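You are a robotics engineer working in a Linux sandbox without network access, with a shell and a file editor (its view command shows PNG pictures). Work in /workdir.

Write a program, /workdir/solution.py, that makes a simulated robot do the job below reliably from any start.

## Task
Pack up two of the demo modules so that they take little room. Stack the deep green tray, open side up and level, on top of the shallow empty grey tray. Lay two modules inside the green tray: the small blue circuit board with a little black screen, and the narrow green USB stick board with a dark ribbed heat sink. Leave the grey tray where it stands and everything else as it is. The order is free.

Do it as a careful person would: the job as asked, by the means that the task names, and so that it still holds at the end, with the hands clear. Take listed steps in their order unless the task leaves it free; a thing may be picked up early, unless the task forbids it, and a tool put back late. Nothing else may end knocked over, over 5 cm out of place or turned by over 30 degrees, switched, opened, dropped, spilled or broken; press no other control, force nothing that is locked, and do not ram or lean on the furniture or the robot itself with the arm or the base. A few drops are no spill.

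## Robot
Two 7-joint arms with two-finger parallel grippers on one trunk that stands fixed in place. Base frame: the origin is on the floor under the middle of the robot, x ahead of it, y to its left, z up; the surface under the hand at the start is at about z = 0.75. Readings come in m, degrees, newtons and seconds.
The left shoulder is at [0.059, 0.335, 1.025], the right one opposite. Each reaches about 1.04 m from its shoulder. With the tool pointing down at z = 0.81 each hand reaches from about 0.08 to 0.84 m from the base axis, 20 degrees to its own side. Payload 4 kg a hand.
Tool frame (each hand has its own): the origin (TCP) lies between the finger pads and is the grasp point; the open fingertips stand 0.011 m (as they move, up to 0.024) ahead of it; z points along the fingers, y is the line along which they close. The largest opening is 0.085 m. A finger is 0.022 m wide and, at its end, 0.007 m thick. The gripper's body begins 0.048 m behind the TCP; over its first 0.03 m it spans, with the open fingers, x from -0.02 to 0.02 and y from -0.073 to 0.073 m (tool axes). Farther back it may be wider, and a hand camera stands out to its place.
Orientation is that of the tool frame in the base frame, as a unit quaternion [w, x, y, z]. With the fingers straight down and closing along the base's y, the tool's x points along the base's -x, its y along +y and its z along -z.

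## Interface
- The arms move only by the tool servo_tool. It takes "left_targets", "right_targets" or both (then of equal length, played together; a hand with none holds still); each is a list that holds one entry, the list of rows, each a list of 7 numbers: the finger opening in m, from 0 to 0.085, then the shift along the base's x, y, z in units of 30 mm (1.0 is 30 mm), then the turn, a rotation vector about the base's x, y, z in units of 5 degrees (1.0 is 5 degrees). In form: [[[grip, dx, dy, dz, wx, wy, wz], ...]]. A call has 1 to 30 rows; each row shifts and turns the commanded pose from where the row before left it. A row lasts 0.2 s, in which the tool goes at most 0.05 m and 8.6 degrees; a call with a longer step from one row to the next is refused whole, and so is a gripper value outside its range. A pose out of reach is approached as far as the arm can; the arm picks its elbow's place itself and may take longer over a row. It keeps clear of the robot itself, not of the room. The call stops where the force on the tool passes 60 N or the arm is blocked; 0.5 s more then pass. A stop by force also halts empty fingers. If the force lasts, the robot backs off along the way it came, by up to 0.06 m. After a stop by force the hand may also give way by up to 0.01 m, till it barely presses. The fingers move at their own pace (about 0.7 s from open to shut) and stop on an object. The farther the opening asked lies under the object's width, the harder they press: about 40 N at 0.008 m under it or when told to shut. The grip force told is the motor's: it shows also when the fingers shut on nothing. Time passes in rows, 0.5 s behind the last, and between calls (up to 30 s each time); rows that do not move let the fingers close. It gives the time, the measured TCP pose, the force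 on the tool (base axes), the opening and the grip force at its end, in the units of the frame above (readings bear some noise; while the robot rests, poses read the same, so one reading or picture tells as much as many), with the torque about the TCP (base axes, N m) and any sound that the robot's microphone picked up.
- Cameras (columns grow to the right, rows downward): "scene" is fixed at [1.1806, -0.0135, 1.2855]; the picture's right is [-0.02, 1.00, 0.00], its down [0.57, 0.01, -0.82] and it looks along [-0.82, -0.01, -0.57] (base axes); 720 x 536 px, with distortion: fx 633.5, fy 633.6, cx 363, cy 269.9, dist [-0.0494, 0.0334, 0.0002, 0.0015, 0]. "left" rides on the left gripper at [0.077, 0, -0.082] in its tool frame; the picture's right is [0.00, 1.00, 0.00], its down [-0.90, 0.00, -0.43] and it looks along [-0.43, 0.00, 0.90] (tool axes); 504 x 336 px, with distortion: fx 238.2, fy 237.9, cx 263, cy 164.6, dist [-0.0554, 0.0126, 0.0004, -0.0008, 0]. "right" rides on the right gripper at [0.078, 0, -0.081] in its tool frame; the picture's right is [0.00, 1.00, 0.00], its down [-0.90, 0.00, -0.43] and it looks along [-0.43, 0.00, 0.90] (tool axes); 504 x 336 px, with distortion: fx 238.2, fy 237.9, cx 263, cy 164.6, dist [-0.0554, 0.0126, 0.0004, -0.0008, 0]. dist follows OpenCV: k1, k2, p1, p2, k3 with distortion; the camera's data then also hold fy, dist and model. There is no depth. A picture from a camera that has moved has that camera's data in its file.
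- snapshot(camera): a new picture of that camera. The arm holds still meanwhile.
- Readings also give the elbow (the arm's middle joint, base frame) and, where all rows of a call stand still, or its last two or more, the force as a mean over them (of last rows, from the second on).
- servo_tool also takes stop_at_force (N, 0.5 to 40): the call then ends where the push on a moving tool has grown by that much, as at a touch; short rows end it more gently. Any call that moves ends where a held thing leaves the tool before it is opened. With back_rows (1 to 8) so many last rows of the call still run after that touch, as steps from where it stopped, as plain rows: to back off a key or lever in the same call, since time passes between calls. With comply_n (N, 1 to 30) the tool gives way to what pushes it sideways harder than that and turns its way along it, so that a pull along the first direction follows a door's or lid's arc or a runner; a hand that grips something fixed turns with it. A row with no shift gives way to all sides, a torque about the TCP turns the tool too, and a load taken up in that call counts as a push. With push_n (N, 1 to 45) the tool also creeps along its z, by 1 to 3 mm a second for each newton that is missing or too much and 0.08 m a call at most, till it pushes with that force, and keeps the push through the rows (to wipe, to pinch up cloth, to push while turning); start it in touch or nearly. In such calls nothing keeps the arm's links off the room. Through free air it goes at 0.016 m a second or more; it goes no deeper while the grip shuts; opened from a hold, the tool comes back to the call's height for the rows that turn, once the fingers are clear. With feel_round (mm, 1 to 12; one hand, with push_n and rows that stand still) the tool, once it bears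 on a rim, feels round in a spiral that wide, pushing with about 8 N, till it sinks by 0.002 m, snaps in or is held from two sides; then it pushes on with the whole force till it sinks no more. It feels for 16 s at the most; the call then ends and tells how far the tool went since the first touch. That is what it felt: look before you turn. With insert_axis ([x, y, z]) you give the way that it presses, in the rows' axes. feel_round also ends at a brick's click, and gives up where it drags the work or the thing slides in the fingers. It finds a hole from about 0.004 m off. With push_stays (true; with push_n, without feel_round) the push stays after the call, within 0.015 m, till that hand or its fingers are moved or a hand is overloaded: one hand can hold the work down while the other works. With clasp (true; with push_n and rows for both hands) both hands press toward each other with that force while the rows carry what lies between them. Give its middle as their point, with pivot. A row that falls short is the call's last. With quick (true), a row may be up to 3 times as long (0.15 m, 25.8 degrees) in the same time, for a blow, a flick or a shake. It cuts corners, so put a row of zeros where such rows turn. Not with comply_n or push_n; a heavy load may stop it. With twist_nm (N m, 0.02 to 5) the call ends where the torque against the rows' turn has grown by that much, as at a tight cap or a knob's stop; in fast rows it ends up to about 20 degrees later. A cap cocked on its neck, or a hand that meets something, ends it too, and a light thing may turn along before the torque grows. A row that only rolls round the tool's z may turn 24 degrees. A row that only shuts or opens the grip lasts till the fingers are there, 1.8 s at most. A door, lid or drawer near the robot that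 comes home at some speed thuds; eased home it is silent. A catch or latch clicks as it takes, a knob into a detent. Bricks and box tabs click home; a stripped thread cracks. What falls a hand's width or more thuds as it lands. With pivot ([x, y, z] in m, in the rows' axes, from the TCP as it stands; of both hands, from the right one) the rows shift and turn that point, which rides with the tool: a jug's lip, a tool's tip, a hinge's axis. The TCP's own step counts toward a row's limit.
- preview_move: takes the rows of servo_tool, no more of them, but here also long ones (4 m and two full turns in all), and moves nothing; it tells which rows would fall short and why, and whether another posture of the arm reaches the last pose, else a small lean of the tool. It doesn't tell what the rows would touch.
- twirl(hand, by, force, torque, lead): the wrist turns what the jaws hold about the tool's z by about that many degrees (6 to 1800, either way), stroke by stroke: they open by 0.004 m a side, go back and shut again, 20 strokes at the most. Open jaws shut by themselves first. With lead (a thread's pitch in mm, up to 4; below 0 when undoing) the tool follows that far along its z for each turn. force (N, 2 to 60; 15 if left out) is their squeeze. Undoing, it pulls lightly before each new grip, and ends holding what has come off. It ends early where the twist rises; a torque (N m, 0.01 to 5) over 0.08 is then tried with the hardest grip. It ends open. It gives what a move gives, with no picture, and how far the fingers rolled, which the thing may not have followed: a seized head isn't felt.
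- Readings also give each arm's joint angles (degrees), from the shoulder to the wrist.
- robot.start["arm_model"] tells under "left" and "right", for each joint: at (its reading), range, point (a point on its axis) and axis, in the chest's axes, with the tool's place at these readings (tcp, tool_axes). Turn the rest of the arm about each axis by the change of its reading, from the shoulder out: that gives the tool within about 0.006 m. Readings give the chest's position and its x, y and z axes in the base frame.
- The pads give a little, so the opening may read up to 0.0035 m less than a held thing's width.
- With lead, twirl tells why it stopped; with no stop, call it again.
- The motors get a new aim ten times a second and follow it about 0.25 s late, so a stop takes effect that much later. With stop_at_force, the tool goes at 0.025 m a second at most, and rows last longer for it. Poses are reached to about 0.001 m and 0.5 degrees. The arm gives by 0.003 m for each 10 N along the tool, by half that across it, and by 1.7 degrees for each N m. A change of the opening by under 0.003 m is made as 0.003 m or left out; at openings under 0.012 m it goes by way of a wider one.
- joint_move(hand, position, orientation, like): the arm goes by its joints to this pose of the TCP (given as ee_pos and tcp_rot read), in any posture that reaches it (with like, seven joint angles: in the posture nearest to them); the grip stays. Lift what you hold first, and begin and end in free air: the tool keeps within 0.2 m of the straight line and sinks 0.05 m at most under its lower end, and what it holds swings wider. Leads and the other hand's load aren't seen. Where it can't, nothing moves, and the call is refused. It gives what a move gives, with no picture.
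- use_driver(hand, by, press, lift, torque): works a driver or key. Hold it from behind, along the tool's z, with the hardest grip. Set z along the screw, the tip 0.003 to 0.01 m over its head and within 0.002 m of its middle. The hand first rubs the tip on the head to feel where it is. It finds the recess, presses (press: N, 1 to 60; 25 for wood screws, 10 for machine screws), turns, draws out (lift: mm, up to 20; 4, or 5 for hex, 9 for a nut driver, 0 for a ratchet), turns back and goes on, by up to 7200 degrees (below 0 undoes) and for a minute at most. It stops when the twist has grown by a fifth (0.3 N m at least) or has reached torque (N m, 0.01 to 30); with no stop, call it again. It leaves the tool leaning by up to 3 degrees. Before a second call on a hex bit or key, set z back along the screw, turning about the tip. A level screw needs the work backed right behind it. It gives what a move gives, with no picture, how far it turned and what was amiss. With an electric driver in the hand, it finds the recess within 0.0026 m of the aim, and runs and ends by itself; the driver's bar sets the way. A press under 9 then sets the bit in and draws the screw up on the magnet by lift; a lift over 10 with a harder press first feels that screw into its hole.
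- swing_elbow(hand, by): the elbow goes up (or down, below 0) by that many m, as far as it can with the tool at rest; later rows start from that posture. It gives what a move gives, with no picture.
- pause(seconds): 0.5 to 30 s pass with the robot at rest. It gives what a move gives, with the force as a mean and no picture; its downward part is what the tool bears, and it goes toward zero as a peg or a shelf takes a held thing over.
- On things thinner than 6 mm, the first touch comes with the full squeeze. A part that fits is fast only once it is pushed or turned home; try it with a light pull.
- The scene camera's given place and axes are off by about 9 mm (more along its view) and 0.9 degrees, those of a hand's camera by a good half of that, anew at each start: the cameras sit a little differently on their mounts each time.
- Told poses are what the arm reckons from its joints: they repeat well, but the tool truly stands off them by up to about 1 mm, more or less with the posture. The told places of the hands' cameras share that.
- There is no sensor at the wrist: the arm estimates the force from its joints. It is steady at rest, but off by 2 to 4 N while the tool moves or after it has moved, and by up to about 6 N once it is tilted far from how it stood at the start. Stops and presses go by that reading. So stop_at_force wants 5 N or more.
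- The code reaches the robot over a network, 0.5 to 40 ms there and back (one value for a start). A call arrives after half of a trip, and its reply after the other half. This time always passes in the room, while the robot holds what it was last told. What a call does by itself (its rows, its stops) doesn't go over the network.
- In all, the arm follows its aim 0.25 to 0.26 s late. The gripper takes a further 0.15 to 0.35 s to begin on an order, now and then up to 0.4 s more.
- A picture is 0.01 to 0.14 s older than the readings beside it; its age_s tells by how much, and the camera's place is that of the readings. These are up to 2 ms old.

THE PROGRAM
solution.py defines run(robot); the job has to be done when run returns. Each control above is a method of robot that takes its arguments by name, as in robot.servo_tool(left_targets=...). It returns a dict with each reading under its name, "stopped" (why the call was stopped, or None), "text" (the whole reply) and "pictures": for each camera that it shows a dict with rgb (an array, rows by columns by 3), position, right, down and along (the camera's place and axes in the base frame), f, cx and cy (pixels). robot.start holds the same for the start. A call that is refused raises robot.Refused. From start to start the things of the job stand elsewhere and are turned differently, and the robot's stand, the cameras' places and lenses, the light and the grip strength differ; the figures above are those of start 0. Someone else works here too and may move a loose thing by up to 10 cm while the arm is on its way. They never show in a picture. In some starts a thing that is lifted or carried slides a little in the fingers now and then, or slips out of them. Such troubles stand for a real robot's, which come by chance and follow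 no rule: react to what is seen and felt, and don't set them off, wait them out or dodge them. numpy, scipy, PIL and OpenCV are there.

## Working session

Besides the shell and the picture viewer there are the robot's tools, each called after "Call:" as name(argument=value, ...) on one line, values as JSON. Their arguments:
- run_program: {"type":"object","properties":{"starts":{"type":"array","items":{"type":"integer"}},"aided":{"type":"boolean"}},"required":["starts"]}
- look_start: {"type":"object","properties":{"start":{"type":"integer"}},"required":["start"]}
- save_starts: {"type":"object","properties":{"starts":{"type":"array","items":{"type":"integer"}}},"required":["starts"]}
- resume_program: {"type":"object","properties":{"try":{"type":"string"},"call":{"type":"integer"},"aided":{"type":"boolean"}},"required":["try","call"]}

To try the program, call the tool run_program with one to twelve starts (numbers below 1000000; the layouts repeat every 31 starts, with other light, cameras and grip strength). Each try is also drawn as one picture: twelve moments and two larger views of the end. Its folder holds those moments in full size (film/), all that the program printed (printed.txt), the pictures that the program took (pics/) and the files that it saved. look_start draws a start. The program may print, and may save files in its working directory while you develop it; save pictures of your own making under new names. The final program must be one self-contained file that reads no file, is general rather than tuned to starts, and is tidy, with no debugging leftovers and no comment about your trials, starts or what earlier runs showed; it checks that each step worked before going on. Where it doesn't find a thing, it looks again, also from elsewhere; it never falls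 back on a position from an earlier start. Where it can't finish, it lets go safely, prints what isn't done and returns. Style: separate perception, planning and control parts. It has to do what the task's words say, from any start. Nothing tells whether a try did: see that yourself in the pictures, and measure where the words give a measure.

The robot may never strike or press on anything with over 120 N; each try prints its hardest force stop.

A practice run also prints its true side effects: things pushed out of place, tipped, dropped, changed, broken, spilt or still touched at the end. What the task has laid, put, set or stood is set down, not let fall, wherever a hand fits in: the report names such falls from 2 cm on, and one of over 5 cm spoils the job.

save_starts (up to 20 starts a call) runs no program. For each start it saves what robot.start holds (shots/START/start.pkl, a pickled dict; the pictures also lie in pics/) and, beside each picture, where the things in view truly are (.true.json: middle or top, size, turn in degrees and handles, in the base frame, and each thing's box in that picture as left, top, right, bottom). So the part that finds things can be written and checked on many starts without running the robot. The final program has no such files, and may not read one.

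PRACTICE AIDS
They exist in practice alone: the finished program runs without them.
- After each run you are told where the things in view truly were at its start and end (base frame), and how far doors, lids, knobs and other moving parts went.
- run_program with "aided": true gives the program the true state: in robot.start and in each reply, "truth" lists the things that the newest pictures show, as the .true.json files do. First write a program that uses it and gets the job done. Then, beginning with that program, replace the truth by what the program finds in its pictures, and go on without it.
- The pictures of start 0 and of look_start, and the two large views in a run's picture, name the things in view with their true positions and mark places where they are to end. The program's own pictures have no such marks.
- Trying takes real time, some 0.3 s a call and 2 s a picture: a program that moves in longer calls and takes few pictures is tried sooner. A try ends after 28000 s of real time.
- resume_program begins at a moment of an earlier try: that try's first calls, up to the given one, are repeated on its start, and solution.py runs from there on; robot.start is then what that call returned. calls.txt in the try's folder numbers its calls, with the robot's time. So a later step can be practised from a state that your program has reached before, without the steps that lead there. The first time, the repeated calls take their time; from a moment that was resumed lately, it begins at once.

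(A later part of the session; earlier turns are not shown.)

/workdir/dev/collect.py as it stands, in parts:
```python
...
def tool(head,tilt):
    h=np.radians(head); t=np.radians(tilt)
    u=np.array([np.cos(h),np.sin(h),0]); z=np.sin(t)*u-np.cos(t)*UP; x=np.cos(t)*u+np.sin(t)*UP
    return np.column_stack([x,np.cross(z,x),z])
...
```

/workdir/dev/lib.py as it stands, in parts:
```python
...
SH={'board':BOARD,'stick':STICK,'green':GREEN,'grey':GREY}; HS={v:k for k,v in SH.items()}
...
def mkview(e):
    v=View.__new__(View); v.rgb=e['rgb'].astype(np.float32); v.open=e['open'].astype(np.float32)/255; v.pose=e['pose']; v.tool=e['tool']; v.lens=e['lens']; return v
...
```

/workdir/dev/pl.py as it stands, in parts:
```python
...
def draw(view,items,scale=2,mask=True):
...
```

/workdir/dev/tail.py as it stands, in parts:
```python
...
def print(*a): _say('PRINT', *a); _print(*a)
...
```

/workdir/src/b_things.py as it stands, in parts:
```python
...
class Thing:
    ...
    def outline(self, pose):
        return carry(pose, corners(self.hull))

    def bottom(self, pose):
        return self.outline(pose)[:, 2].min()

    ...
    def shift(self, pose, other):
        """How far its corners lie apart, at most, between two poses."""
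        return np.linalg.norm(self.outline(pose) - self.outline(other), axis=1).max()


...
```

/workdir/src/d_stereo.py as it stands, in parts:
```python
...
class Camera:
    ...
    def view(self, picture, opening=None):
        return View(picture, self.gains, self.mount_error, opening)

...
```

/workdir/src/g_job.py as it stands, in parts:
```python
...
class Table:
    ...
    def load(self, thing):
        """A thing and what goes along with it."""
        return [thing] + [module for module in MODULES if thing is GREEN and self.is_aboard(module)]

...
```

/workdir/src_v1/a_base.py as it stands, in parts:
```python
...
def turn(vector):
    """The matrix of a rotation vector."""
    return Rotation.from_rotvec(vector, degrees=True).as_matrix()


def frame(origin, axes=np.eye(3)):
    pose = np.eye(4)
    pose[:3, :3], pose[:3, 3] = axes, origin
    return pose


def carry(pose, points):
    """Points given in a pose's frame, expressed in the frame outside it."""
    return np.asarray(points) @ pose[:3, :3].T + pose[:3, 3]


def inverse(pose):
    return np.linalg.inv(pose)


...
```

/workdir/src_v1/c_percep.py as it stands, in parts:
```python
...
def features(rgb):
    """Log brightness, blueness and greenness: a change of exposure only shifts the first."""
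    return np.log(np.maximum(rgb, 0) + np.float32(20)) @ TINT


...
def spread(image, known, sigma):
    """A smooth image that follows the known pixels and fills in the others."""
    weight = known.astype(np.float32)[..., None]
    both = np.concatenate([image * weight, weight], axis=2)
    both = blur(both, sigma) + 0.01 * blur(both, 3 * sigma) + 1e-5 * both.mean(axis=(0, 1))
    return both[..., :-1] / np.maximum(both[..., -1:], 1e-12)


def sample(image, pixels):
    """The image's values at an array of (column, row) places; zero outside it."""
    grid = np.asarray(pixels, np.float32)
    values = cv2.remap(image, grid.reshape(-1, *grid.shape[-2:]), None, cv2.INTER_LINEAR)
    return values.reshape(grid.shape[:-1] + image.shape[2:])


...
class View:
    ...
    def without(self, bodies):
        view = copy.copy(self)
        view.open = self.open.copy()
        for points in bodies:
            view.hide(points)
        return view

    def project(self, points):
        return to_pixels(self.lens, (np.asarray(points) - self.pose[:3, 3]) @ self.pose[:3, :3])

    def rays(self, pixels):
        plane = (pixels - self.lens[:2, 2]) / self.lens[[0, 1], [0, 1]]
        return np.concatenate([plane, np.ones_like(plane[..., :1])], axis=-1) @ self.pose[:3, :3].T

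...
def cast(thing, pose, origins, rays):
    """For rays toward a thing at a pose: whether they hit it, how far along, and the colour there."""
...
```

```bash
cd /workdir && cat dev/tail.py dev/lib.py dev/t_slide.py dev/x_pairs.py dev/x_drop.py dev/sum.py dev/vl.py; ls runs
```

```text
# ---------------- development logging ----------------
import pickle, time, traceback
_NAMES = {'blue signer board': BOARD, 'green stick miner': STICK, 'green dice tray': GREEN, 'grey plate tray': GREY}
_T, _LINES, _VIEWS, _STATE = {}, [], [], {'t': 0, 'n': 0, 'pics': 0}
_SHORT = {BOARD: 'board', STICK: 'stick', GREEN: 'green', GREY: 'grey'}
def _say(*a): _LINES.append('%3d %5.1f ' % (_STATE['n'], _STATE['t']) + ' '.join(str(x) for x in a))
def _mm(v): return '(' + ' '.join('%.0f' % (1000 * x) for x in v) + ')'
def _upd(r):
    for t in r.get('truth') or []:
        if t['name'] in _NAMES and 'centre' in t: _T[_NAMES[t['name']]] = t
def _err(th, pose):
    if pose is None: return 'None'
    s = _mm(th.middle(pose)) + ' y%.0f l%.0f' % (bearing(pose[:3, 0]), np.degrees(np.arccos(np.clip(pose[2, 2], -1, 1))))
    if th in _T:
        t = _T[th]
        s += ' E' + _mm(th.middle(pose) - t['centre']) + '%.0f T%.0f' % (wrap(bearing(pose[:3, 0]) - t['yaw'] - 90 * (th is STICK), 90 if th.is_tray else 360), t['tilt'])
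    return s
def _st(s): return _mm(s.position) + ' h%.0f t%.0f' % (s.heading, s.tilt)
class _Proxy:
    def __init__(s, robot): s._r = robot; s.start = robot.start; s.Refused = robot.Refused; _upd(robot.start)
    def __getattr__(s, name):
        def call(**k):
            r = getattr(s._r, name)(**k); _STATE['n'] += 1; _STATE['t'] = r.get('t', _STATE['t']); _upd(r)
            if name == 'snapshot': _STATE['pics'] += 1; _STATE['truth'] = r.get('truth')
            odd = [l for l in r['text'].split('\n') if not l.startswith(('left_', 'right_', 't:', 'chest', 'left joints', 'right joints', 'truth'))]
            if name != 'snapshot' and (r.get('stopped') or any('sound' in l or 'reach' in l for l in odd)): _say('   reply', r.get('stopped'), [l[:150] for l in odd])
            return r
        return call
_fit = fit
_LAST = {}
def fit(views, thing, pose, sigmas=COARSE):
    s = _fit(views, thing, pose, sigmas); _LAST['fit'] = s
    import sys
    who = sys._getframe(1).f_code.co_name
    if who == 'fit': who = sys._getframe(2).f_code.co_name
    if who not in ('<listcomp>', 'detect', 'measure', 'detect_tumbled'): _say('   fit', who, _SHORT[thing], 'q%.2f s%.2f d%.0f' % (s.quality, s.share, 1000 * thing.shift(pose, s.pose)), _err(thing, s.pose))
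    return s
_measure = measure
_follow = follow_slide
def follow_slide(th, before, held, after):
    h = _follow(th, before, held, after)
    _say('   slide', _SHORT[th], 'LOST' if h is held else '%.0f' % (1000 * th.shift(h, held)), _err(th, after.tool @ h))
    return h
def measure(views, thing, pose, points, floors):
    s = _measure(views, thing, pose, points, floors)
    if s.quality > 0.6: _say('   measure', len(views), _SHORT[thing], 'q%.2f s%.2f' % (s.quality, s.share), _err(thing, s.pose))
    return s
def _wrap(owner, name, before=None, after=None):
    f = getattr(owner, name) if owner else globals()[name]
    def g(*a, **k):
        if before: _say(before(*a))
        t0 = time.process_time(); r = f(*a, **k); dt = time.process_time() - t0
        if after:
            m = after(r, *a)
            if m: _say(m, '[%.0fs]' % dt if dt > 3 else '')
        return r
    setattr(owner, name, g) if owner else globals().__setitem__(name, g)
_wrap(Job, 'transfer', before=lambda j, th: 'TRANSFER ' + _SHORT[th])
_wrap(Search, 'inspect', before=lambda j, th, p: ' inspect %s %s' % (_SHORT[th], _mm(p)))
_wrap(Search, 'is_worth_a_visit', after=lambda r, s, th, p: None if r else ' glance rejected ' + _mm(p))
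_wrap(Camera, 'calibrate', after=lambda r, c, v: ' calibrate %d %s %s' % (len(v), c.calibrated, _mm(c.mount_error[:3, 3])))
_wrap(None, 'plan_grip', after=lambda g, *a: ' grip ' + ('None' if g is None else '%s %s w%.0f o%.0f sq%.0f gap%.0f' % (g.reach.side, _st(g.stance), g.width * 1000, g.opening * 1000, 1000 * a[1].shift(a[2], g.squared(a[2])), 1000 * gap(a[3], g.stance.pose, hand_boxes(g.opening)))))
_wrap(None, 'plan_route', after=lambda r, reach, start, goal, th, held, *a: ' route ' + ('None' if r is None else '%d level %.0f to %s' % (len(r), 1000 * (th.bottom(r[0].pose @ held) - TABLE), _st(goal))))
_wrap(None, 'plan_drag', after=lambda d, *a: ' DRAG ' + ('None' if d is None else '%s %s -> %s' % (d[0].side, _st(d[1]), _st(d[2]))))
_wrap(Arm, 'lower', after=lambda r, a, s: '  lowered %.1f F%s' % (1000 * r, a.reading[a.side + '_ft_force']))
_wrap(Arm, 'set_fingers', after=lambda r, a, o: None if o == WIDEST and a.aim[2, 3] > 0.85 else '  fingers %.0f -> %.1f' % (1000 * o, 1000 * a.opening))
_play = Arm.play
def _play2(a, poses, **k):
    r = _play(a, poses, **k)
    if r == FELL_SHORT: _say('   reply FELL', a.side, _mm((a.measured() - poses[-1])[:3, 3]), len(poses), a.reading[a.side + '_joint angles'], '\n', a.reading['text'][:400].replace('\n', ' | '))
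    return r
Arm.play = _play2
_look = Arm.look
def _look2(a):
    v = _look(a)
    _VIEWS.append(dict(n=_STATE['n'], side=a.side, rgb=v.rgb.clip(0, 255).astype(np.uint8), open=(v.open * 255).astype(np.uint8), pose=v.pose, tool=v.tool, lens=v.lens, truth=_STATE.get('truth'), poses={_SHORT[k]: p for k, p in _STATE['job'].table.poses.items()}, opening=a.opening, joints=a.reading[a.side + '_joint angles']))
    return v
Arm.look = _look2
_init = Job.__init__
def _init2(j, robot): _STATE['job'] = j; _init(j, robot)
Job.__init__ = _init2
_print = print
def print(*a): _say('PRINT', *a); _print(*a)
_run = run
def run(robot):
    try: _run(_Proxy(robot))
    except Exception:
        _say(traceback.format_exc()); _print(traceback.format_exc()[-700:])
    finally:
        _say('END pics', _STATE['pics'])
        open('log.txt', 'w').write('\n'.join(_LINES) + '\n')
        pickle.dump(dict(views=_VIEWS, clutter=_STATE['job'].table.clutter), open('log.pkl', 'wb'))
exec(open('dev/pl.py').read())
SH={'board':BOARD,'stick':STICK,'green':GREEN,'grey':GREY}; HS={v:k for k,v in SH.items()}
REACHES=[Reach('left',np.array([0.059,0.335,1.025])),Reach('right',np.array([0.059,-0.335,1.025]))]
def runlog(run):
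    a=str(run).split('_'); d=glob.glob('runs/%03d_start%s'%(int(a[0]),a[1] if len(a)>1 else '*'))[0]; return pickle.load(open(d+'/log.pkl','rb'))
def mkview(e):
    v=View.__new__(View); v.rgb=e['rgb'].astype(np.float32); v.open=e['open'].astype(np.float32)/255; v.pose=e['pose']; v.tool=e['tool']; v.lens=e['lens']; return v
def surveys(L):
    V=L['views']; i=0
    while i+6<=len(V):
        g=V[i:i+6]
        if g[-1]['n']-g[0]['n']==10 and np.ptp([e['tool'][2,3] for e in g])<0.004 and len({e['side'] for e in g})==1 and np.linalg.norm(g[1]['tool'][:3,3]-g[0]['tool'][:3,3])<0.04: yield g; i+=6
        else: i+=1
def rep(th,p): return 'None' if p is None else '%s yaw%.0f pitch%.0f roll%.0f'%((th.middle(p)*1000).round().astype(int),bearing(p[:3,0]),np.degrees(np.arcsin(np.clip(p[2,0],-1,1))),np.degrees(np.arctan2(p[2,1],p[2,2])))
def truth_of(e,th): return next((t for t in e['truth'] or [] if NAMES.get(t['name']) is th and 'centre' in t),None)
exec(open('dev/vl.py').read().split("if __name__")[0])
import re
_ls=optimize.least_squares
info={}
def ls(f,x,**k):
    r=_ls(f,x,**k); info['x']=r.x; e=np.linalg.norm(r.fun[:-3].reshape(-1,2),axis=1); info['n']=(len(e),int((e<2.5).sum())); return r
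optimize.least_squares=ls
for run in sys.argv[1:]:
    L=runlog(run); a=run.split('_'); txt=open('runs/%03d_start%s/log.txt'%(int(a[0]),a[1])).read().split('\n')
    E={e['n']:e for e in L['views']}; conf=[]
    for l in txt:
        m=re.match(r'\s*(\d+)\s+\S+\s+fit (close|bring|confirm) (\w+)',l)
        if not m: continue
        n,kind,nm=int(m[1]),m[2],m[3]
        if kind=='confirm': conf.append(n); continue
        if kind=='close':
            th=SH[nm]; v0=mkview(E[n]); held=inverse(v0.tool)@E[n]['poses'][nm]; seen=set()
            for c in conf[-2:]:
                v=mkview(E[c]); info.clear(); h=follow_slide(th,v0,held,v); true=inverse(v.tool)@v0.tool@held
                print(run,nm,'  fake',c,(true-held)[:3,3].round(3)*1000,info.get('x',np.zeros(3)).round(1),info.get('n'),'err %.1f'%(1000*th.shift(h,true)))
        elif n not in seen:
            seen.add(n); info.clear(); h=follow_slide(th,v0,held,mkview(E[n])); print(run,th.name[:5],n,info.get('x',np.zeros(3)).round(1),info.get('n'),'moved %.1f'%(1000*th.shift(h,held)))

_rng = np.random.default_rng(int(time.time()))
_sd = Handling.set_down
def _sd2(h, stance):
    _sd(h, stance)
    a = h.arm; a.set_fingers(release_opening(h.grip.width)); s0 = a.stance
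    tip = carry(s0.pose, [0, 0, 0.018])
    for k in range(7):
        dt = _rng.uniform(-28, 28) * (0.4 if h.thing.is_tray else 1); up = _rng.uniform(0.002, 0.014) + 0.011 * abs(np.sin(np.radians(dt)))
        if k == 0: dt, up = 0, 0.005
        s = Stance(np.zeros(3), s0.heading, s0.tilt + dt)
        s = s.moved(tip - carry(s.pose, [0, 0, 0.018]) + UP * up + flat(s0.heading) * _rng.uniform(-0.004, 0.004))
        try: a.move(s, step=CAREFUL)
        except Setback: break
        a.look(); _say('   PAIR', _SHORT[h.thing])
    a.move(s0.moved(UP * 0.01), step=CAREFUL)
Handling.set_down = _sd2

_rng = np.random.default_rng(int(time.time()))
_left = {BOARD: 2, STICK: 1, GREEN: 1}
_bring = Handling.bring
def _bring2(h, stops):
    if len(stops) > 1 and _left[h.thing] > 0:
        _left[h.thing] -= 1
        goal = h.table.poses[h.support]
        edge = (_rng.uniform(0.06, 0.09) if h.thing is not GREEN else _rng.uniform(0.03, 0.12))
        path = [one for a, b in zip(stops, stops[1:]) for one in h.arm.reach.between(a, b, 0.004)]
        inside = [np.abs(carry(inverse(goal), h.thing.middle(one.pose @ h.held))[:2]).max() < edge for one in path]
        if any(inside) and not inside[0]:
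            h.arm.move(*stops[:1], path[inside.index(True)].moved(UP * (0 if h.thing is GREEN else _rng.uniform(0, 0.008))), step=CAREFUL)
            h.table.note(h.thing, h.arm.aim @ h.held)
            h.arm.set_fingers(min(WIDEST, h.grip.width + 0.025)); h.held_opening = 1
            raise Setback('STAGED drop of ' + _SHORT[h.thing])
    return _bring(h, stops)
Handling.bring = _bring2
# usage: sum.py RUN : short digest of the logs of one run
import sys,glob,re
for d in sorted(glob.glob('runs/%03d_start*'%int(sys.argv[1])),key=lambda d:int(d.split('start')[1])):
    try: L=open(d+'/log.txt').read().split('\n')
    except Exception: print(d,'no log'); continue
    print('==',d,L[-2])
    for l in L:
        m=re.search(r'E\((-?\d+) (-?\d+) (-?\d+)\)(-?\d+)',l); big=False
        if m:
            e=max(abs(int(m[i])) for i in (1,2,3)); y=abs(int(m[4]))
            big=(e>5 or y>5) and not 'bring' in l and not re.search('q0.[0-6]|q-',l)
        sl=re.search(r'slide \w+ (\w+)',l)
        lo=re.search(r'lowered (\S+)',l)
        if big or ('PRINT' in l and 'Done' not in l) or 'Traceback' in l or 'Error' in l or 'glance' in l or 'DRAG' in l or 'None' in l or (' grip ' in l and len(sys.argv)>2) or (sl and (sl[1]=='LOST' or int(sl[1])>3)) or ('reply' in l and 'as much as was asked' not in l and 'left the tool' not in l) or (lo and float(lo[1])>7) or (re.search(r'level (\d+)',l) and int(re.search(r'level (\d+)',l)[1])>42) or 'False' in l or re.search(r'\[\d\d+s\]',l): print(l[:150])
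# usage: vl.py run cols scale n1 n2 ...   (views at call numbers; 'c' = clutter map)
exec(open('dev/pl.py').read())
SH={'board':BOARD,'stick':STICK,'green':GREEN,'grey':GREY}
def runlog(run):
    a=str(run).split('_'); d=glob.glob('runs/%03d_start%s'%(int(a[0]),a[1] if len(a)>1 else '*'))[0]; return pickle.load(open(d+'/log.pkl','rb'))
def mkview(e):
    v=View.__new__(View); v.rgb=e['rgb'].astype(np.float32); v.open=e['open'].astype(np.float32)/255; v.pose=e['pose']; v.tool=e['tool']; v.lens=e['lens']; return v
def clutter_map(P,poses,size=(1008,672)):
    im=np.zeros((700,1050,3),np.uint8)
    px=lambda p: np.stack([(0.5-p[...,1])*1050,(1.1-p[...,0])*1050],-1).astype(int)
    for p in P[np.argsort(P[:,2])]:
        c=cv2.applyColorMap(np.uint8([[np.clip((p[2]-TABLE)/0.07*255,0,255)]]),cv2.COLORMAP_JET)[0,0].tolist(); cv2.circle(im,tuple(px(p).tolist()),1,c,-1)
    for k,p in poses.items(): cv2.polylines(im,[cv2.convexHull(px(SH[k].outline(p)).astype(np.int32))],True,(255,255,255),1)
    return cv2.resize(im,size,interpolation=cv2.INTER_AREA)
if __name__=='__main__':
    L=runlog(sys.argv[1]); cols=int(sys.argv[2]); sc=float(sys.argv[3]); ims=[]
    for n in sys.argv[4:]:
        if n=='c': ims.append(clutter_map(L['clutter'],L['views'][-1]['poses'],(int(504*sc),int(336*sc)))); continue
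        plain=n.endswith('p'); e=min(L['views'],key=lambda e:abs(e['n']-int(n.rstrip('p'))))
        im=draw(mkview(e),[] if plain else [(SH[k],p,(0,0,255)) for k,p in e['poses'].items()],sc,not plain); cv2.putText(im,str(e['n']),(5,18),0,0.6,(0,255,255),2); ims.append(im)
    pm(ims,'dev/m1.png',cols)
003_start16
004_start16
005_start3
006_start3
007_start31
007_start32
007_start33
007_start40
007_start47
007_start48
007_start52
007_start56
007_start59
007_start61
008_start3
009_start0
010_start0
011_start0
012_start16
012_start21
012_start3
013_start11
013_start13
013_start25
013_start28
013_start30
013_start8
014_start16
015_start16
016_start16
017_start1
017_start2
017_start4
017_start5
017_start6
017_start7
018_start9
019_start10
019_start12
019_start14
019_start15
019_start17
019_start9
020_start18
020_start19
020_start20
020_start22
020_start23
020_start24
020_start26
020_start27
020_start29
021_start34
021_start35
021_start36
021_start37
```

```bash
cd /workdir && cat dev/pl.py dev/pm.py && grep -n -E "slide|fit close|PAIR|route|grip|lowered|PRINT" runs/020_start24/log.txt | head -50; grep -c PAIR runs/021_start*/log.txt; python3 dev/vl.py 20_24 2 1.3 115 117 119 115p 117p 119p
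```

```text
import os,sys,pickle,glob,time
sys.path.insert(0,'dev'); from pm import pm
for _f in sorted(glob.glob('src/[a-g]*.py')): exec(compile(open(_f).read(),_f,'exec'))
NAMES={'blue signer board':BOARD,'green stick miner':STICK,'green dice tray':GREEN,'grey plate tray':GREY}
def true_poses(truth):
    out={}
    for t in truth:
        if t['name'] in NAMES and 'centre' in t:
            th=NAMES[t['name']]
            out[th]=frame([*t['centre'][:2],t['foot_top_z'][0]],turn(UP*(t['yaw']+(90 if th is STICK else 0))))
    return out
def load(f):
    log=pickle.load(open(f,'rb')); M={'scene':np.eye(4)}; G={}
    for cam in ('left','right','scene'):
        es=[e for e in log if e['cam']==cam]; G[cam]=white_balance(es[0]['pic']['rgb'])
        if cam!='scene': M[cam]=find_mount_error([View(e['pic'],G[cam]) for e in es if e['read'][cam+'_opening']>0.084])
    for e in log:
        c=e['cam']; e['cal']=M[c] is not None and c!='scene'
        e['view']=View(e['pic'],G[c],M[c] if M[c] is not None else np.eye(4),None if c=='scene' else e['read'][c+'_opening'])
    return log
def err(th,p,q):
    return (p[:3,3]-q[:3,3])*1000, wrap(bearing(p[:3,0])-bearing(q[:3,0]),90 if th.is_tray else 360)
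def draw(view,items,scale=2,mask=True):
    im=view.rgb.clip(0,255).astype(np.uint8)[...,::-1].copy()
    if mask: im[view.open<0.5]=im[view.open<0.5]//2+np.array([60,0,60],np.uint8)
    im=cv2.resize(im,None,fx=scale,fy=scale,interpolation=cv2.INTER_CUBIC)
    for th,pose,col in items:
        uv=(view.project(carry(pose,corners(th.hull)))+.5)*scale
        for i in range(8):
            for b in (1,2,4):
                if i&b: cv2.line(im,tuple(uv[i].astype(int).tolist()),tuple(uv[i^b].astype(int).tolist()),col,1)
    return im
import cv2,numpy as np,sys,glob
def pm(files,out,cols=3,scale=1.0,size=None):
    ims=[]
    for f in files:
        im=cv2.imread(f) if isinstance(f,str) else f
        if size is None: size=(int(im.shape[1]*scale),int(im.shape[0]*scale))
        im=cv2.resize(im,size,interpolation=cv2.INTER_AREA if size[0]<im.shape[1] else cv2.INTER_CUBIC)
        if isinstance(f,str): cv2.putText(im,f.split('/')[-1][:-4],(5,18),0,0.6,(0,0,255),2)
        ims.append(im)
    while len(ims)%cols: ims.append(np.zeros_like(ims[0]))
    cv2.imwrite(out,np.vstack([np.hstack(ims[i:i+cols]) for i in range(0,len(ims),cols)]))
if __name__=='__main__':
    pm(sys.argv[4:],sys.argv[1],int(sys.argv[2]),float(sys.argv[3]))
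10: 31  54.5  grip left (812 111 779) h-73 t30 w29 o54 sq11 gap20 
13: 38  64.7   lowered -0.7 F[0.6, 0.6, 2.6] 
16: 42  66.9    fit close board q0.91 s0.87 d4 (811 104 758) y-72 l0 E(0 -0 -1)1 T1
17: 42  66.9  route 2 level 37 to (620 -43 781) h263 t30 
18: 44  69.0    slide board 0 (811 103 794) y-72 l0 E(0 -1 -1)1 T1
21: 44  69.0  route 2 level 37 to (620 -43 781) h263 t30 
22: 46  73.7    slide board 0 (618 -51 795) y-96 l0 E(0 -1 -1)1 T1
25: 48  77.3   lowered 3.3 F[-1.4, -0.4, 7.1] 
36: 76 107.8  grip left (671 190 777) h270 t0 w26 o44 sq0 gap20 
38: 79 114.1 PRINT Setback: the USB stick board is not where it was.
48:104 136.8  grip left (678 106 777) h273 t0 w26 o44 sq0 gap20 
51:111 147.4   lowered -1.7 F[0.3, 0.7, 2.1] 
54:115 149.5    fit close stick q0.58 s0.67 d1 (675 123 758) y93 l0 E(-1 -1 -1)-0 T90
55:115 149.5  route 2 level 37 to (563 -76 778) h264 t0 
56:117 152.5    slide stick 0 (675 123 794) y93 l0 E(-1 -1 0)1 T90
59:117 152.5  route 2 level 37 to (563 -76 778) h264 t0 
60:119 158.2    slide stick LOST (566 -57 796) y84 l1 E(-1 -6 20)0 T67
64:121 164.0   lowered 34.2 F[0.5, -1.2, 0.6] 
66:122 165.3   lowered 29.8 F[-0.2, 0.1, -0.5] 
68:126 169.6 PRINT Setback: the green tray is not where it was.
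107:152 200.4  grip left (676 131 777) h273 t0 w26 o44 sq0 gap20 
110:159 210.8   lowered -0.7 F[-1.8, 1.8, 2.8] 
113:163 212.9    fit close stick q0.54 s0.69 d2 (672 148 758) y93 l0 E(-1 -1 -1)0 T90
114:163 212.9  route 2 level 37 to (525 -165 779) h-88 t0 
115:165 216.7    slide stick 0 (674 148 796) y93 l0 E(1 -1 0)-0 T90
118:165 216.7  route 2 level 37 to (525 -165 779) h-88 t0 
119:167 223.6    slide stick 1 (523 -144 796) y93 l0 E(1 -1 1)-0 T90
122:169 227.2   lowered 3.7 F[-1.0, 3.4, 6.7] 
134:198 260.7  grip right (556 -227 781) h3 t0 w3 o25 sq0 gap17 
137:205 275.3   lowered 0.6 F[0.9, -0.5, 0.2] 
140:209 277.5    fit close green q0.96 s0.36 d5 (550 -155 764) y94 l0 E(-1 1 -0)1 T0
141:209 277.5  route 2 level 32 to (553 -423 794) h-10 t0 
142:211 278.9    slide green 1 (550 -155 795) y94 l0 E(-1 1 -1)1 T1
145:211 278.9  route 2 level 32 to (553 -423 794) h-10 t0 
146:213 282.4    slide green 1 (565 -352 796) y81 l0 E(0 2 -1)1 T0
149:215 285.1   lowered 1.1 F[2.9, 0.0, 0.1] 
156:232 303.0 PRINT Done: both modules lie in the green tray, which stands on the grey tray.
runs/021_start34/log.txt:21
runs/021_start35/log.txt:21
runs/021_start36/log.txt:21
runs/021_start37/log.txt:21
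```

View /workdir/dev/m1.png

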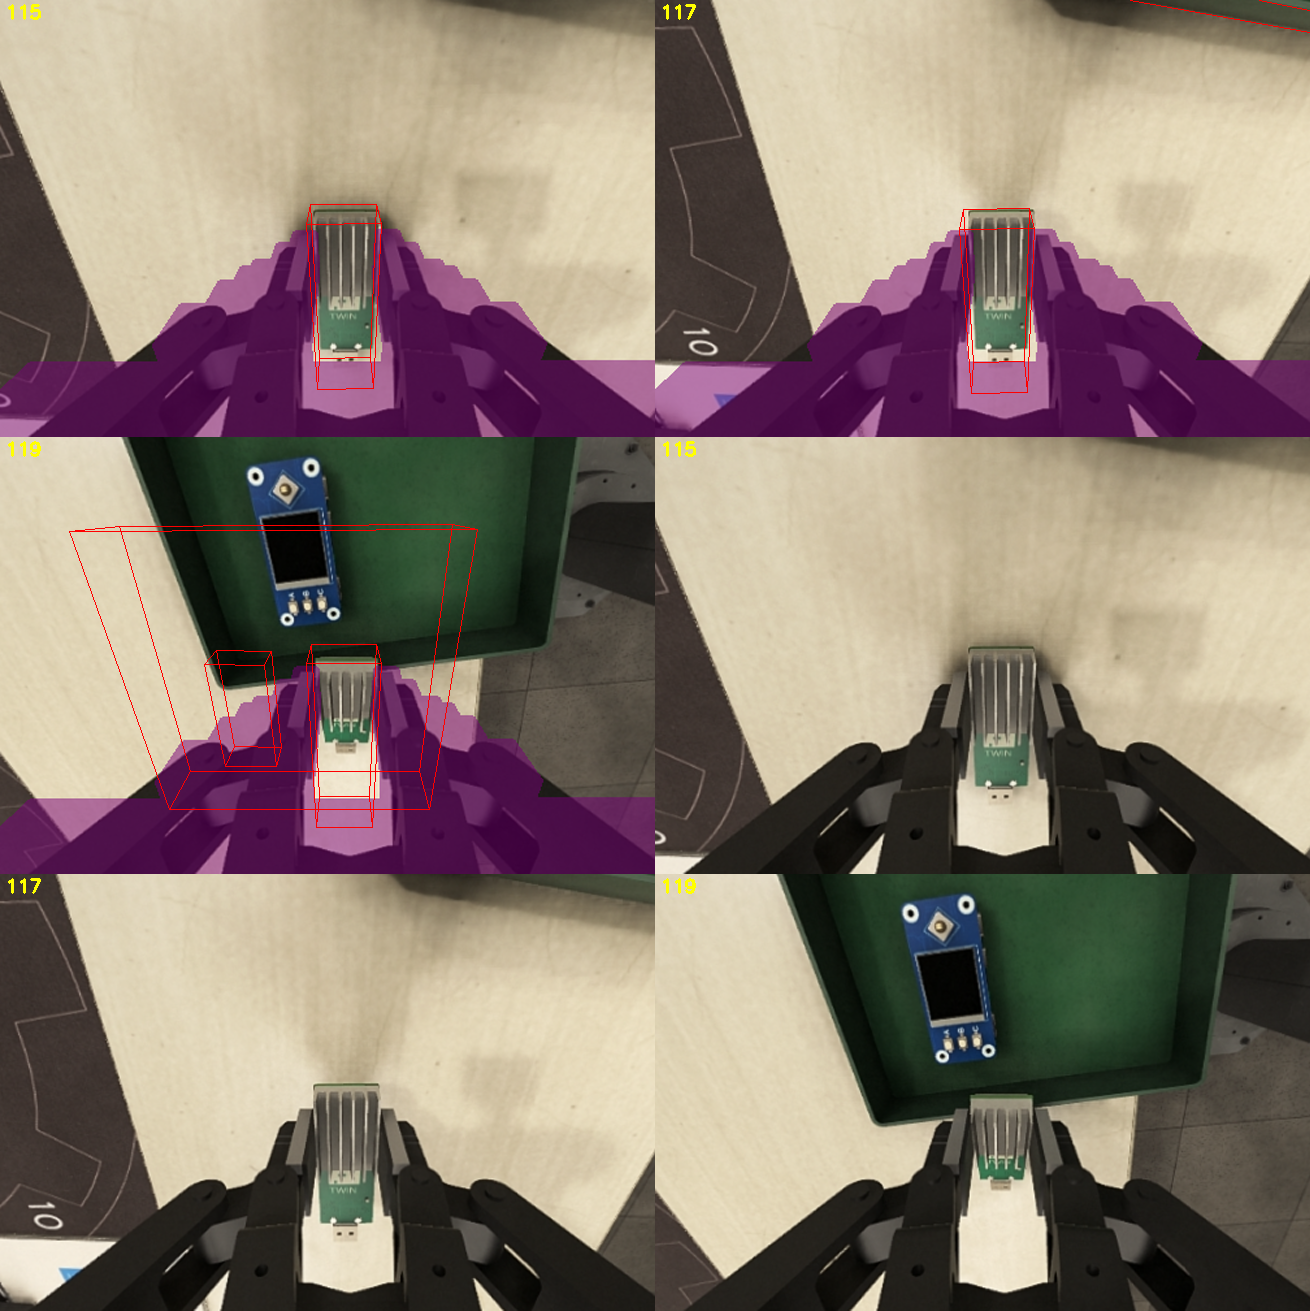

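```bash
cd /workdir && cat > dev/mk_pairs.py <<'EOF'
exec(open('dev/lib.py').read())
import re
cases=[]
for d in sorted(glob.glob('runs/01[3-9]_start*')+glob.glob('runs/02*_start*')):
    if not os.path.exists(d+'/log.pkl'): continue
    L=pickle.load(open(d+'/log.pkl','rb')); E={e['n']:e for e in L['views']}; t=None
    for l in open(d+'/log.txt'):
        m=re.match(r'\s*(\d+)\s+\S+\s+(fit close|slide|PAIR) (\w+)(.*)',l)
        if not m: continue
        n,kind,nm=int(m[1]),m[2],m[3]
        if kind=='fit close': t=(E[n],inverse(E[n]['tool'])@E[n]['poses'][nm]); continue
        e=E[n]; true=inverse(e['tool'])@e['poses'][nm] if kind=='PAIR' else t[1]
        cases.append(dict(run=d[5:],n=n,kind=kind,nm=nm,before=t[0],held=t[1],after=e,true=true,line=m[4]))
pickle.dump(cases,open('data/pairs.pkl','wb')); print(len(cases))
EOF
python3 dev/mk_pairs.py; ls -la data/pairs.pkl
cat > dev/t_track.py <<'EOF'
exec(open('dev/lib.py').read())
if os.path.exists('dev/new_slide.py'): exec(open('dev/new_slide.py').read())
C=pickle.load(open('data/pairs.pkl','rb'))
sel=sys.argv[1]; names=sys.argv[2].split(',') if len(sys.argv)>2 else list(SH)
def amounts(h,held):
    ch=h@inverse(held); return np.array([1000*ch[0,3],1000*ch[2,3],Rotation.from_matrix(ch[:3,:3]).as_rotvec(degrees=True)[1]])
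res={}
t0=time.time(); k=0
for c in C:
    if c['kind']!=sel or c['nm'] not in names: continue
    th=SH[c['nm']]; a=mkview(c['after']); INFO={}; k+=1
    h=follow_slide(th,mkview(c['before']),c['held'],a)
    if h is None: print(c['run'],c['n'],c['nm'],'NONE',amounts(c['true'],c['held']).round(0),INFO); continue
    # errors measured with the hand as it stood when the thing was taken
    T=c['before']['tool']
    e=1000*th.shift(h,c['true']); b=1000*(th.bottom(T@h)-th.bottom(T@c['true'])); b0=1000*(th.bottom(T@c['held'])-th.bottom(T@c['true']))
    res.setdefault(c['nm'],[]).append((e,abs(b),1000*th.shift(c['held'],c['true']),abs(b0)))
    if (sel=='slide' and e>2.5) or (sel=='PAIR' and (e>6 or '-v' in sys.argv)):
        print(c['run'],c['n'],c['nm'],'true',amounts(c['true'],c['held']).round(0),'got',amounts(h,c['held']).round(0),'err %.0f bottom %.0f (%.0f)'%(e,b,b0),INFO,c['line'][-28:])
for nm,r in res.items():
    r=np.array(r); print(nm,len(r),'median',np.median(r,0).round(1),'90%',np.percentile(r,90,axis=0).round(1),'max',r.max(0).round(1))
print('%.2f s each'%((time.time()-t0)/k))
EOF
python3 dev/t_track.py PAIR | tail -4
cat > dev/new_slide.py <<'EOF'
def follow_slide(thing, before, held, after):
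    pose, eye = before.tool @ held, before.pose[:3, 3]
    covered = before.open - before.without([thing.outline(pose)]).open
    pixels = np.argwhere(cv2.erode(covered, np.ones((3, 3))) > 0.99)[:, ::-1]
    pixels = np.random.default_rng(0).permutation(pixels)[:1200]
    hit, depth, _ = cast(thing, pose, eye, before.rays(pixels))
    points = carry(inverse(before.tool), eye + before.rays(pixels[hit]) * depth[hit, None])

    def slide(amounts):
        return frame([amounts[0] / 1000, 0, amounts[1] / 1000], turn([0, amounts[2], 0]))

    def matcher(sigma, count):
        old, new = (np.dstack([spread(features(view.rgb), view.open > 0.99, sigma), view.open]) for view in (before, after))
        pattern = sample(old, pixels[hit][None, :count])[..., :3]
        def likeness(amounts):
            amounts = np.atleast_2d(amounts)
            moved = points[:count] @ turn(-amounts[:, 2:] * [0, 1, 0]) + amounts[:, None, [0, 2, 1]] * [0.001, 0, 0.001]
            seen = sample(new, after.project(carry(after.tool, moved)))
            w = seen[..., 3:]
            a, b = (v - (v * w).sum(axis=1, keepdims=True) / (w.sum(axis=1, keepdims=True) + 1) for v in (seen[..., :3], pattern))
            ncc = (w * a * b).sum(axis=(1, 2)) / np.sqrt((w * a * a).sum(axis=(1, 2)) * (w * b * b).sum(axis=(1, 2)) + 1e-6)
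            return ncc - HID * (1 - w.mean(axis=(1, 2))) - PRI * np.linalg.norm(amounts / [20, 10, 30], axis=1)
        return likeness

    grid = np.array(list(itertools.product(range(-21, 22, 3), range(-6, 22, 3), range(-48, 49, 6))), float)
    coarse, fine = matcher(S1, 400), matcher(S2, None)
    starts = [np.zeros(3), *grid[np.argsort(-coarse(grid))[:4]]]
    best = min((optimize.minimize(lambda x: -fine(x)[0], s, method="Nelder-Mead",
                                  options={"initial_simplex": s + np.eye(4, 3) * [1.5, 1.5, 3], "xatol": 0.2, "fatol": 1e-3}) for s in starts), key=lambda r: r.fun)
    INFO.update(q=round(-best.fun, 2), z=round(float(fine(np.zeros(3))[0]), 2))
    return slide(best.x) @ held if -best.fun > fine(np.zeros(3))[0] + MARGIN else held
HID, PRI, S1, S2, MARGIN = eval(os.environ.get('P', '0.3, 0.03, 2.0, 1.0, 0.04'))
EOF
python3 dev/t_track.py PAIR; python3 dev/t_track.py slide
```

```text
310
-rw-r--r-- 1 agent agent 294898307 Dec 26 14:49 data/pairs.pkl
board 28 median [20.6 18.8 21.6 19.6] 90% [30.6 26.2 30.9 26.7] max [31.9 27.1 32.5 29.1]
stick 28 median [19.8 15.2 22.6 19.4] 90% [36.4 30.2 36.4 30.2] max [41.9 37.4 41.9 37.4]
green 28 median [ 4.4  1.6 19.9 19.5] 90% [17.  16.9 24.7 24.2] max [23.8 23.3 27.2 26.7]
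0.02 s each
021_start34 57 board true [ -5.  10. -28.] got [ -8.  13. -24.] err 7 bottom -2 (27) {'q': np.float64(0.89), 'z': 0.48} 
021_start34 150 stick true [  1.  19. -22.] got [ 4. -1. -2.] err 28 bottom 25 (25) {'q': np.float64(0.5), 'z': 0.42} 
021_start34 152 stick true [ 4. 11. 10.] got [ 0. 17. 10.] err 7 bottom -6 (22) {'q': np.float64(0.47), 'z': -0.07} 
021_start34 154 stick true [  4.   7. -19.] got [  1.   8. -13.] err 8 bottom 1 (14) {'q': np.float64(0.57), 'z': 0.47} 
021_start34 158 stick true [-1. 14. 24.] got [ 31.  -4. -20.] err 68 bottom 35 (37) {'q': np.float64(0.46), 'z': 0.04} 
021_start35 57 board true [-6. 14. 13.] got [-3.  8. 18.] err 11 bottom 5 (21) {'q': np.float64(0.9), 'z': 0.42} 
021_start35 63 board true [  1.  13. -12.] got [ 2.  9. -5.] err 9 bottom 8 (19) {'q': np.float64(0.93), 'z': 0.5} 
021_start35 65 board true [-7. 12.  3.] got [-5.  8.  7.] err 7 bottom 2 (15) {'q': np.float64(0.93), 'z': 0.71} 
021_start35 115 stick true [ 4.  4. -1.] got [ 7. -4.  4.] err 11 bottom 4 (4) {'q': np.float64(0.71), 'z': 0.44} 
021_start35 117 stick true [ 2.  8. 12.] got [ 5.  1. 16.] err 11 bottom 4 (21) {'q': np.float64(0.69), 'z': 0.07} 
021_start35 119 stick true [ 6. 12. -5.] got [10.  1.  3.] err 17 bottom 11 (15) {'q': np.float64(0.7), 'z': 0.2} 
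021_start35 121 stick true [ 6.  7. 20.] got [ 5.  5. 22.] err 8 bottom 1 (27) {'q': np.float64(0.58), 'z': 0.15} 
021_start35 123 stick true [  1.   9. -20.] got [-15.  17. -18.] err 20 bottom -8 (16) {'q': np.float64(0.65), 'z': 0.17} 
021_start35 125 stick true [17. -3. 24.] got [ 10. -10.  34.] err 20 bottom -0 (19) {'q': np.float64(0.46), 'z': -0.1} 
021_start35 127 stick true [ 3. 13. 15.] got [-7. 25. 10.] err 18 bottom -8 (28) {'q': np.float64(0.47), 'z': -0.0} 
021_start36 118 stick true [  3.   8. -19.] got [ -3.  10. -16.] err 9 bottom -1 (14) {'q': np.float64(0.7), 'z': 0.42} 
021_start36 122 stick true [11.  9. 24.] got [ 9. 12. 24.] err 6 bottom -3 (32) {'q': np.float64(0.59), 'z': -0.18} 
021_start36 185 green true [-0. 12. -6.] got [-3. 16. -4.] err 8 bottom -2 (19) {'q': np.float64(0.82), 'z': 0.42} 
021_start36 187 green true [ 0. 13. -8.] got [-2. 16. -5.] err 9 bottom -0 (22) {'q': np.float64(0.8), 'z': 0.44} 
021_start36 189 green true [ 4. 16. -6.] got [ 2. 20. -3.] err 8 bottom -1 (23) {'q': np.float64(0.79), 'z': 0.24} 
021_start37 50 board true [ 1.  7. -1.] got [-2.  4.  1.] err 7 bottom 0 (5) {'q': np.float64(0.94), 'z': 0.79} 
021_start37 52 board true [-5. 11. 25.] got [-10.  10.  26.] err 7 bottom -2 (20) {'q': np.float64(0.85), 'z': 0.44} 
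021_start37 54 board true [-8. 12. 12.] got [-11.  10.  13.] err 7 bottom -1 (19) {'q': np.float64(0.88), 'z': 0.7} 
021_start37 56 board true [-10.  13.  25.] got [-16.  15.  24.] err 9 bottom -4 (25) {'q': np.float64(0.78), 'z': 0.54} 
021_start37 58 board true [-9. 15. 26.] got [-14.  15.  27.] err 7 bottom -2 (26) {'q': np.float64(0.83), 'z': 0.42} 
021_start37 60 board true [  0.  13. -13.] got [ -1.   9. -13.] err 7 bottom 2 (19) {'q': np.float64(0.89), 'z': 0.75} 
021_start37 62 board true [-7. 10.  2.] got [-10.   7.   3.] err 7 bottom -0 (13) {'q': np.float64(0.92), 'z': 0.74} 
021_start37 112 stick true [3. 5. 0.] got [1. 5. 9.] err 10 bottom -4 (5) {'q': np.float64(0.82), 'z': 0.59} 
021_start37 114 stick true [ 1.  9. 14.] got [-0. 11. 20.] err 7 bottom -3 (14) {'q': np.float64(0.81), 'z': 0.46} 
021_start37 116 stick true [ 5. 13. -4.] got [ 3. 12.  6.] err 12 bottom 3 (18) {'q': np.float64(0.81), 'z': 0.36} 
021_start37 118 stick true [-5. 13. 22.] got [-5. 13. 27.] err 6 bottom -2 (19) {'q': np.float64(0.81), 'z': 0.56} 
021_start37 120 stick true [ -1.  10. -19.] got [-4.  7. -5.] err 19 bottom 18 (29) {'q': np.float64(0.76), 'z': 0.67} 
021_start37 122 stick true [-1.  6. 25.] got [ 16.  -1. -39.] err 59 bottom -18 (14) {'q': np.float64(0.58), 'z': 0.45} 
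021_start37 124 stick true [ 2. 14. 15.] got [ 2. 15. 22.] err 7 bottom -3 (20) {'q': np.float64(0.8), 'z': 0.41} 
board 28 median [ 4.2  0.9 21.6 19.6] 90% [ 7.8  3.3 30.9 26.7] max [10.8  7.9 32.5 29.1]
stick 28 median [ 8.   3.5 22.6 19.4] 90% [22.7 17.9 36.4 30.2] max [67.9 34.9 41.9 37.4]
green 28 median [ 4.2  1.  19.9 19.5] 90% [ 6.3  2.6 24.7 24.2] max [ 8.9  3.1 27.2 26.7]
0.34 s each
017_start1 131 board true [ 0.  0. -0.] got [21. 24.  2.] err 32 bottom -31 (0) {'q': np.float64(0.6), 'z': -0.07} ) y56 l105 E(1 -1 -2)-1 T105
017_start4 380 green true [0. 0. 0.] got [-0.  6.  1.] err 7 bottom -5 (0) {'q': np.float64(0.92), 'z': 0.67} 831) y58 l4 E(-2 1 -10)-2 T2
017_start4 382 green true [0. 0. 0.] got [-0.  7.  0.] err 7 bottom -7 (0) {'q': np.float64(0.7), 'z': 0.47}  836) y72 l1 E(-2 1 -9)-2 T3
017_start5 175 board true [ 0. -0. -0.] got [22. 18.  1.] err 29 bottom -26 (0) {'q': np.float64(0.7), 'z': 0.08} ) y-8 l105 E(1 1 -2)178 T105
017_start5 221 board true [-0. -0.  0.] got [10. 10. 32.] err 29 bottom -19 (0) {'q': np.float64(0.68), 'z': -0.19} -8 l105 E(-1 -2 -6)-174 T106
020_start24 119 stick true [ 0.  0. -0.] got [-12.  11.  24.] err 36 bottom -34 (0) {'q': np.float64(0.62), 'z': 0.07} 796) y84 l1 E(-1 -6 20)0 T67
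board 86 median [0. 0. 0. 0.] 90% [0. 0. 0. 0.] max [32.3 30.9  0.   0. ]
stick 70 median [0. 0. 0. 0.] 90% [0. 0. 0. 0.] max [35.8 34.2  0.   0. ]
green 70 median [0. 0. 0. 0.] 90% [1.3 1.3 0.  0. ] max [7.4 6.5 0.  0. ]
0.32 s each
```

```bash
cd /workdir && cat > dev/v_pair.py <<'EOF'
exec(open('dev/lib.py').read())
if os.path.exists('dev/new_slide.py'): exec(open('dev/new_slide.py').read())
C=pickle.load(open('data/pairs.pkl','rb')); ims=[]; INFO={}
for key in sys.argv[1:]:
    r,s,n=key.split('_'); c=next(c for c in C if c['run']=='%03d_start%s'%(int(r),s) and c['n']==int(n))
    th=SH[c['nm']]; b,a=mkview(c['before']),mkview(c['after']); h=follow_slide(th,b,c['held'],a)
    for v,items in ((b,[(th,b.tool@c['held'],(0,255,0))]),(a,[(th,a.tool@c['true'],(0,255,0))]+([] if h is None else [(th,a.tool@h,(0,0,255))]))):
        im=draw(v,items,2,False)
        if not th.is_tray: im=im[200:672,290:762]
        else: im=cv2.resize(im,(472,472))
        cv2.putText(im,key,(5,18),0,0.6,(0,255,255),2); ims.append(im)
pm(ims,'dev/m1.png',4,0.8)
EOF
python3 dev/v_pair.py 17_1_131 17_5_175 17_5_221 17_4_380 21_34_158 21_37_122 21_35_119 20_24_119
```

```text
(no output)
```

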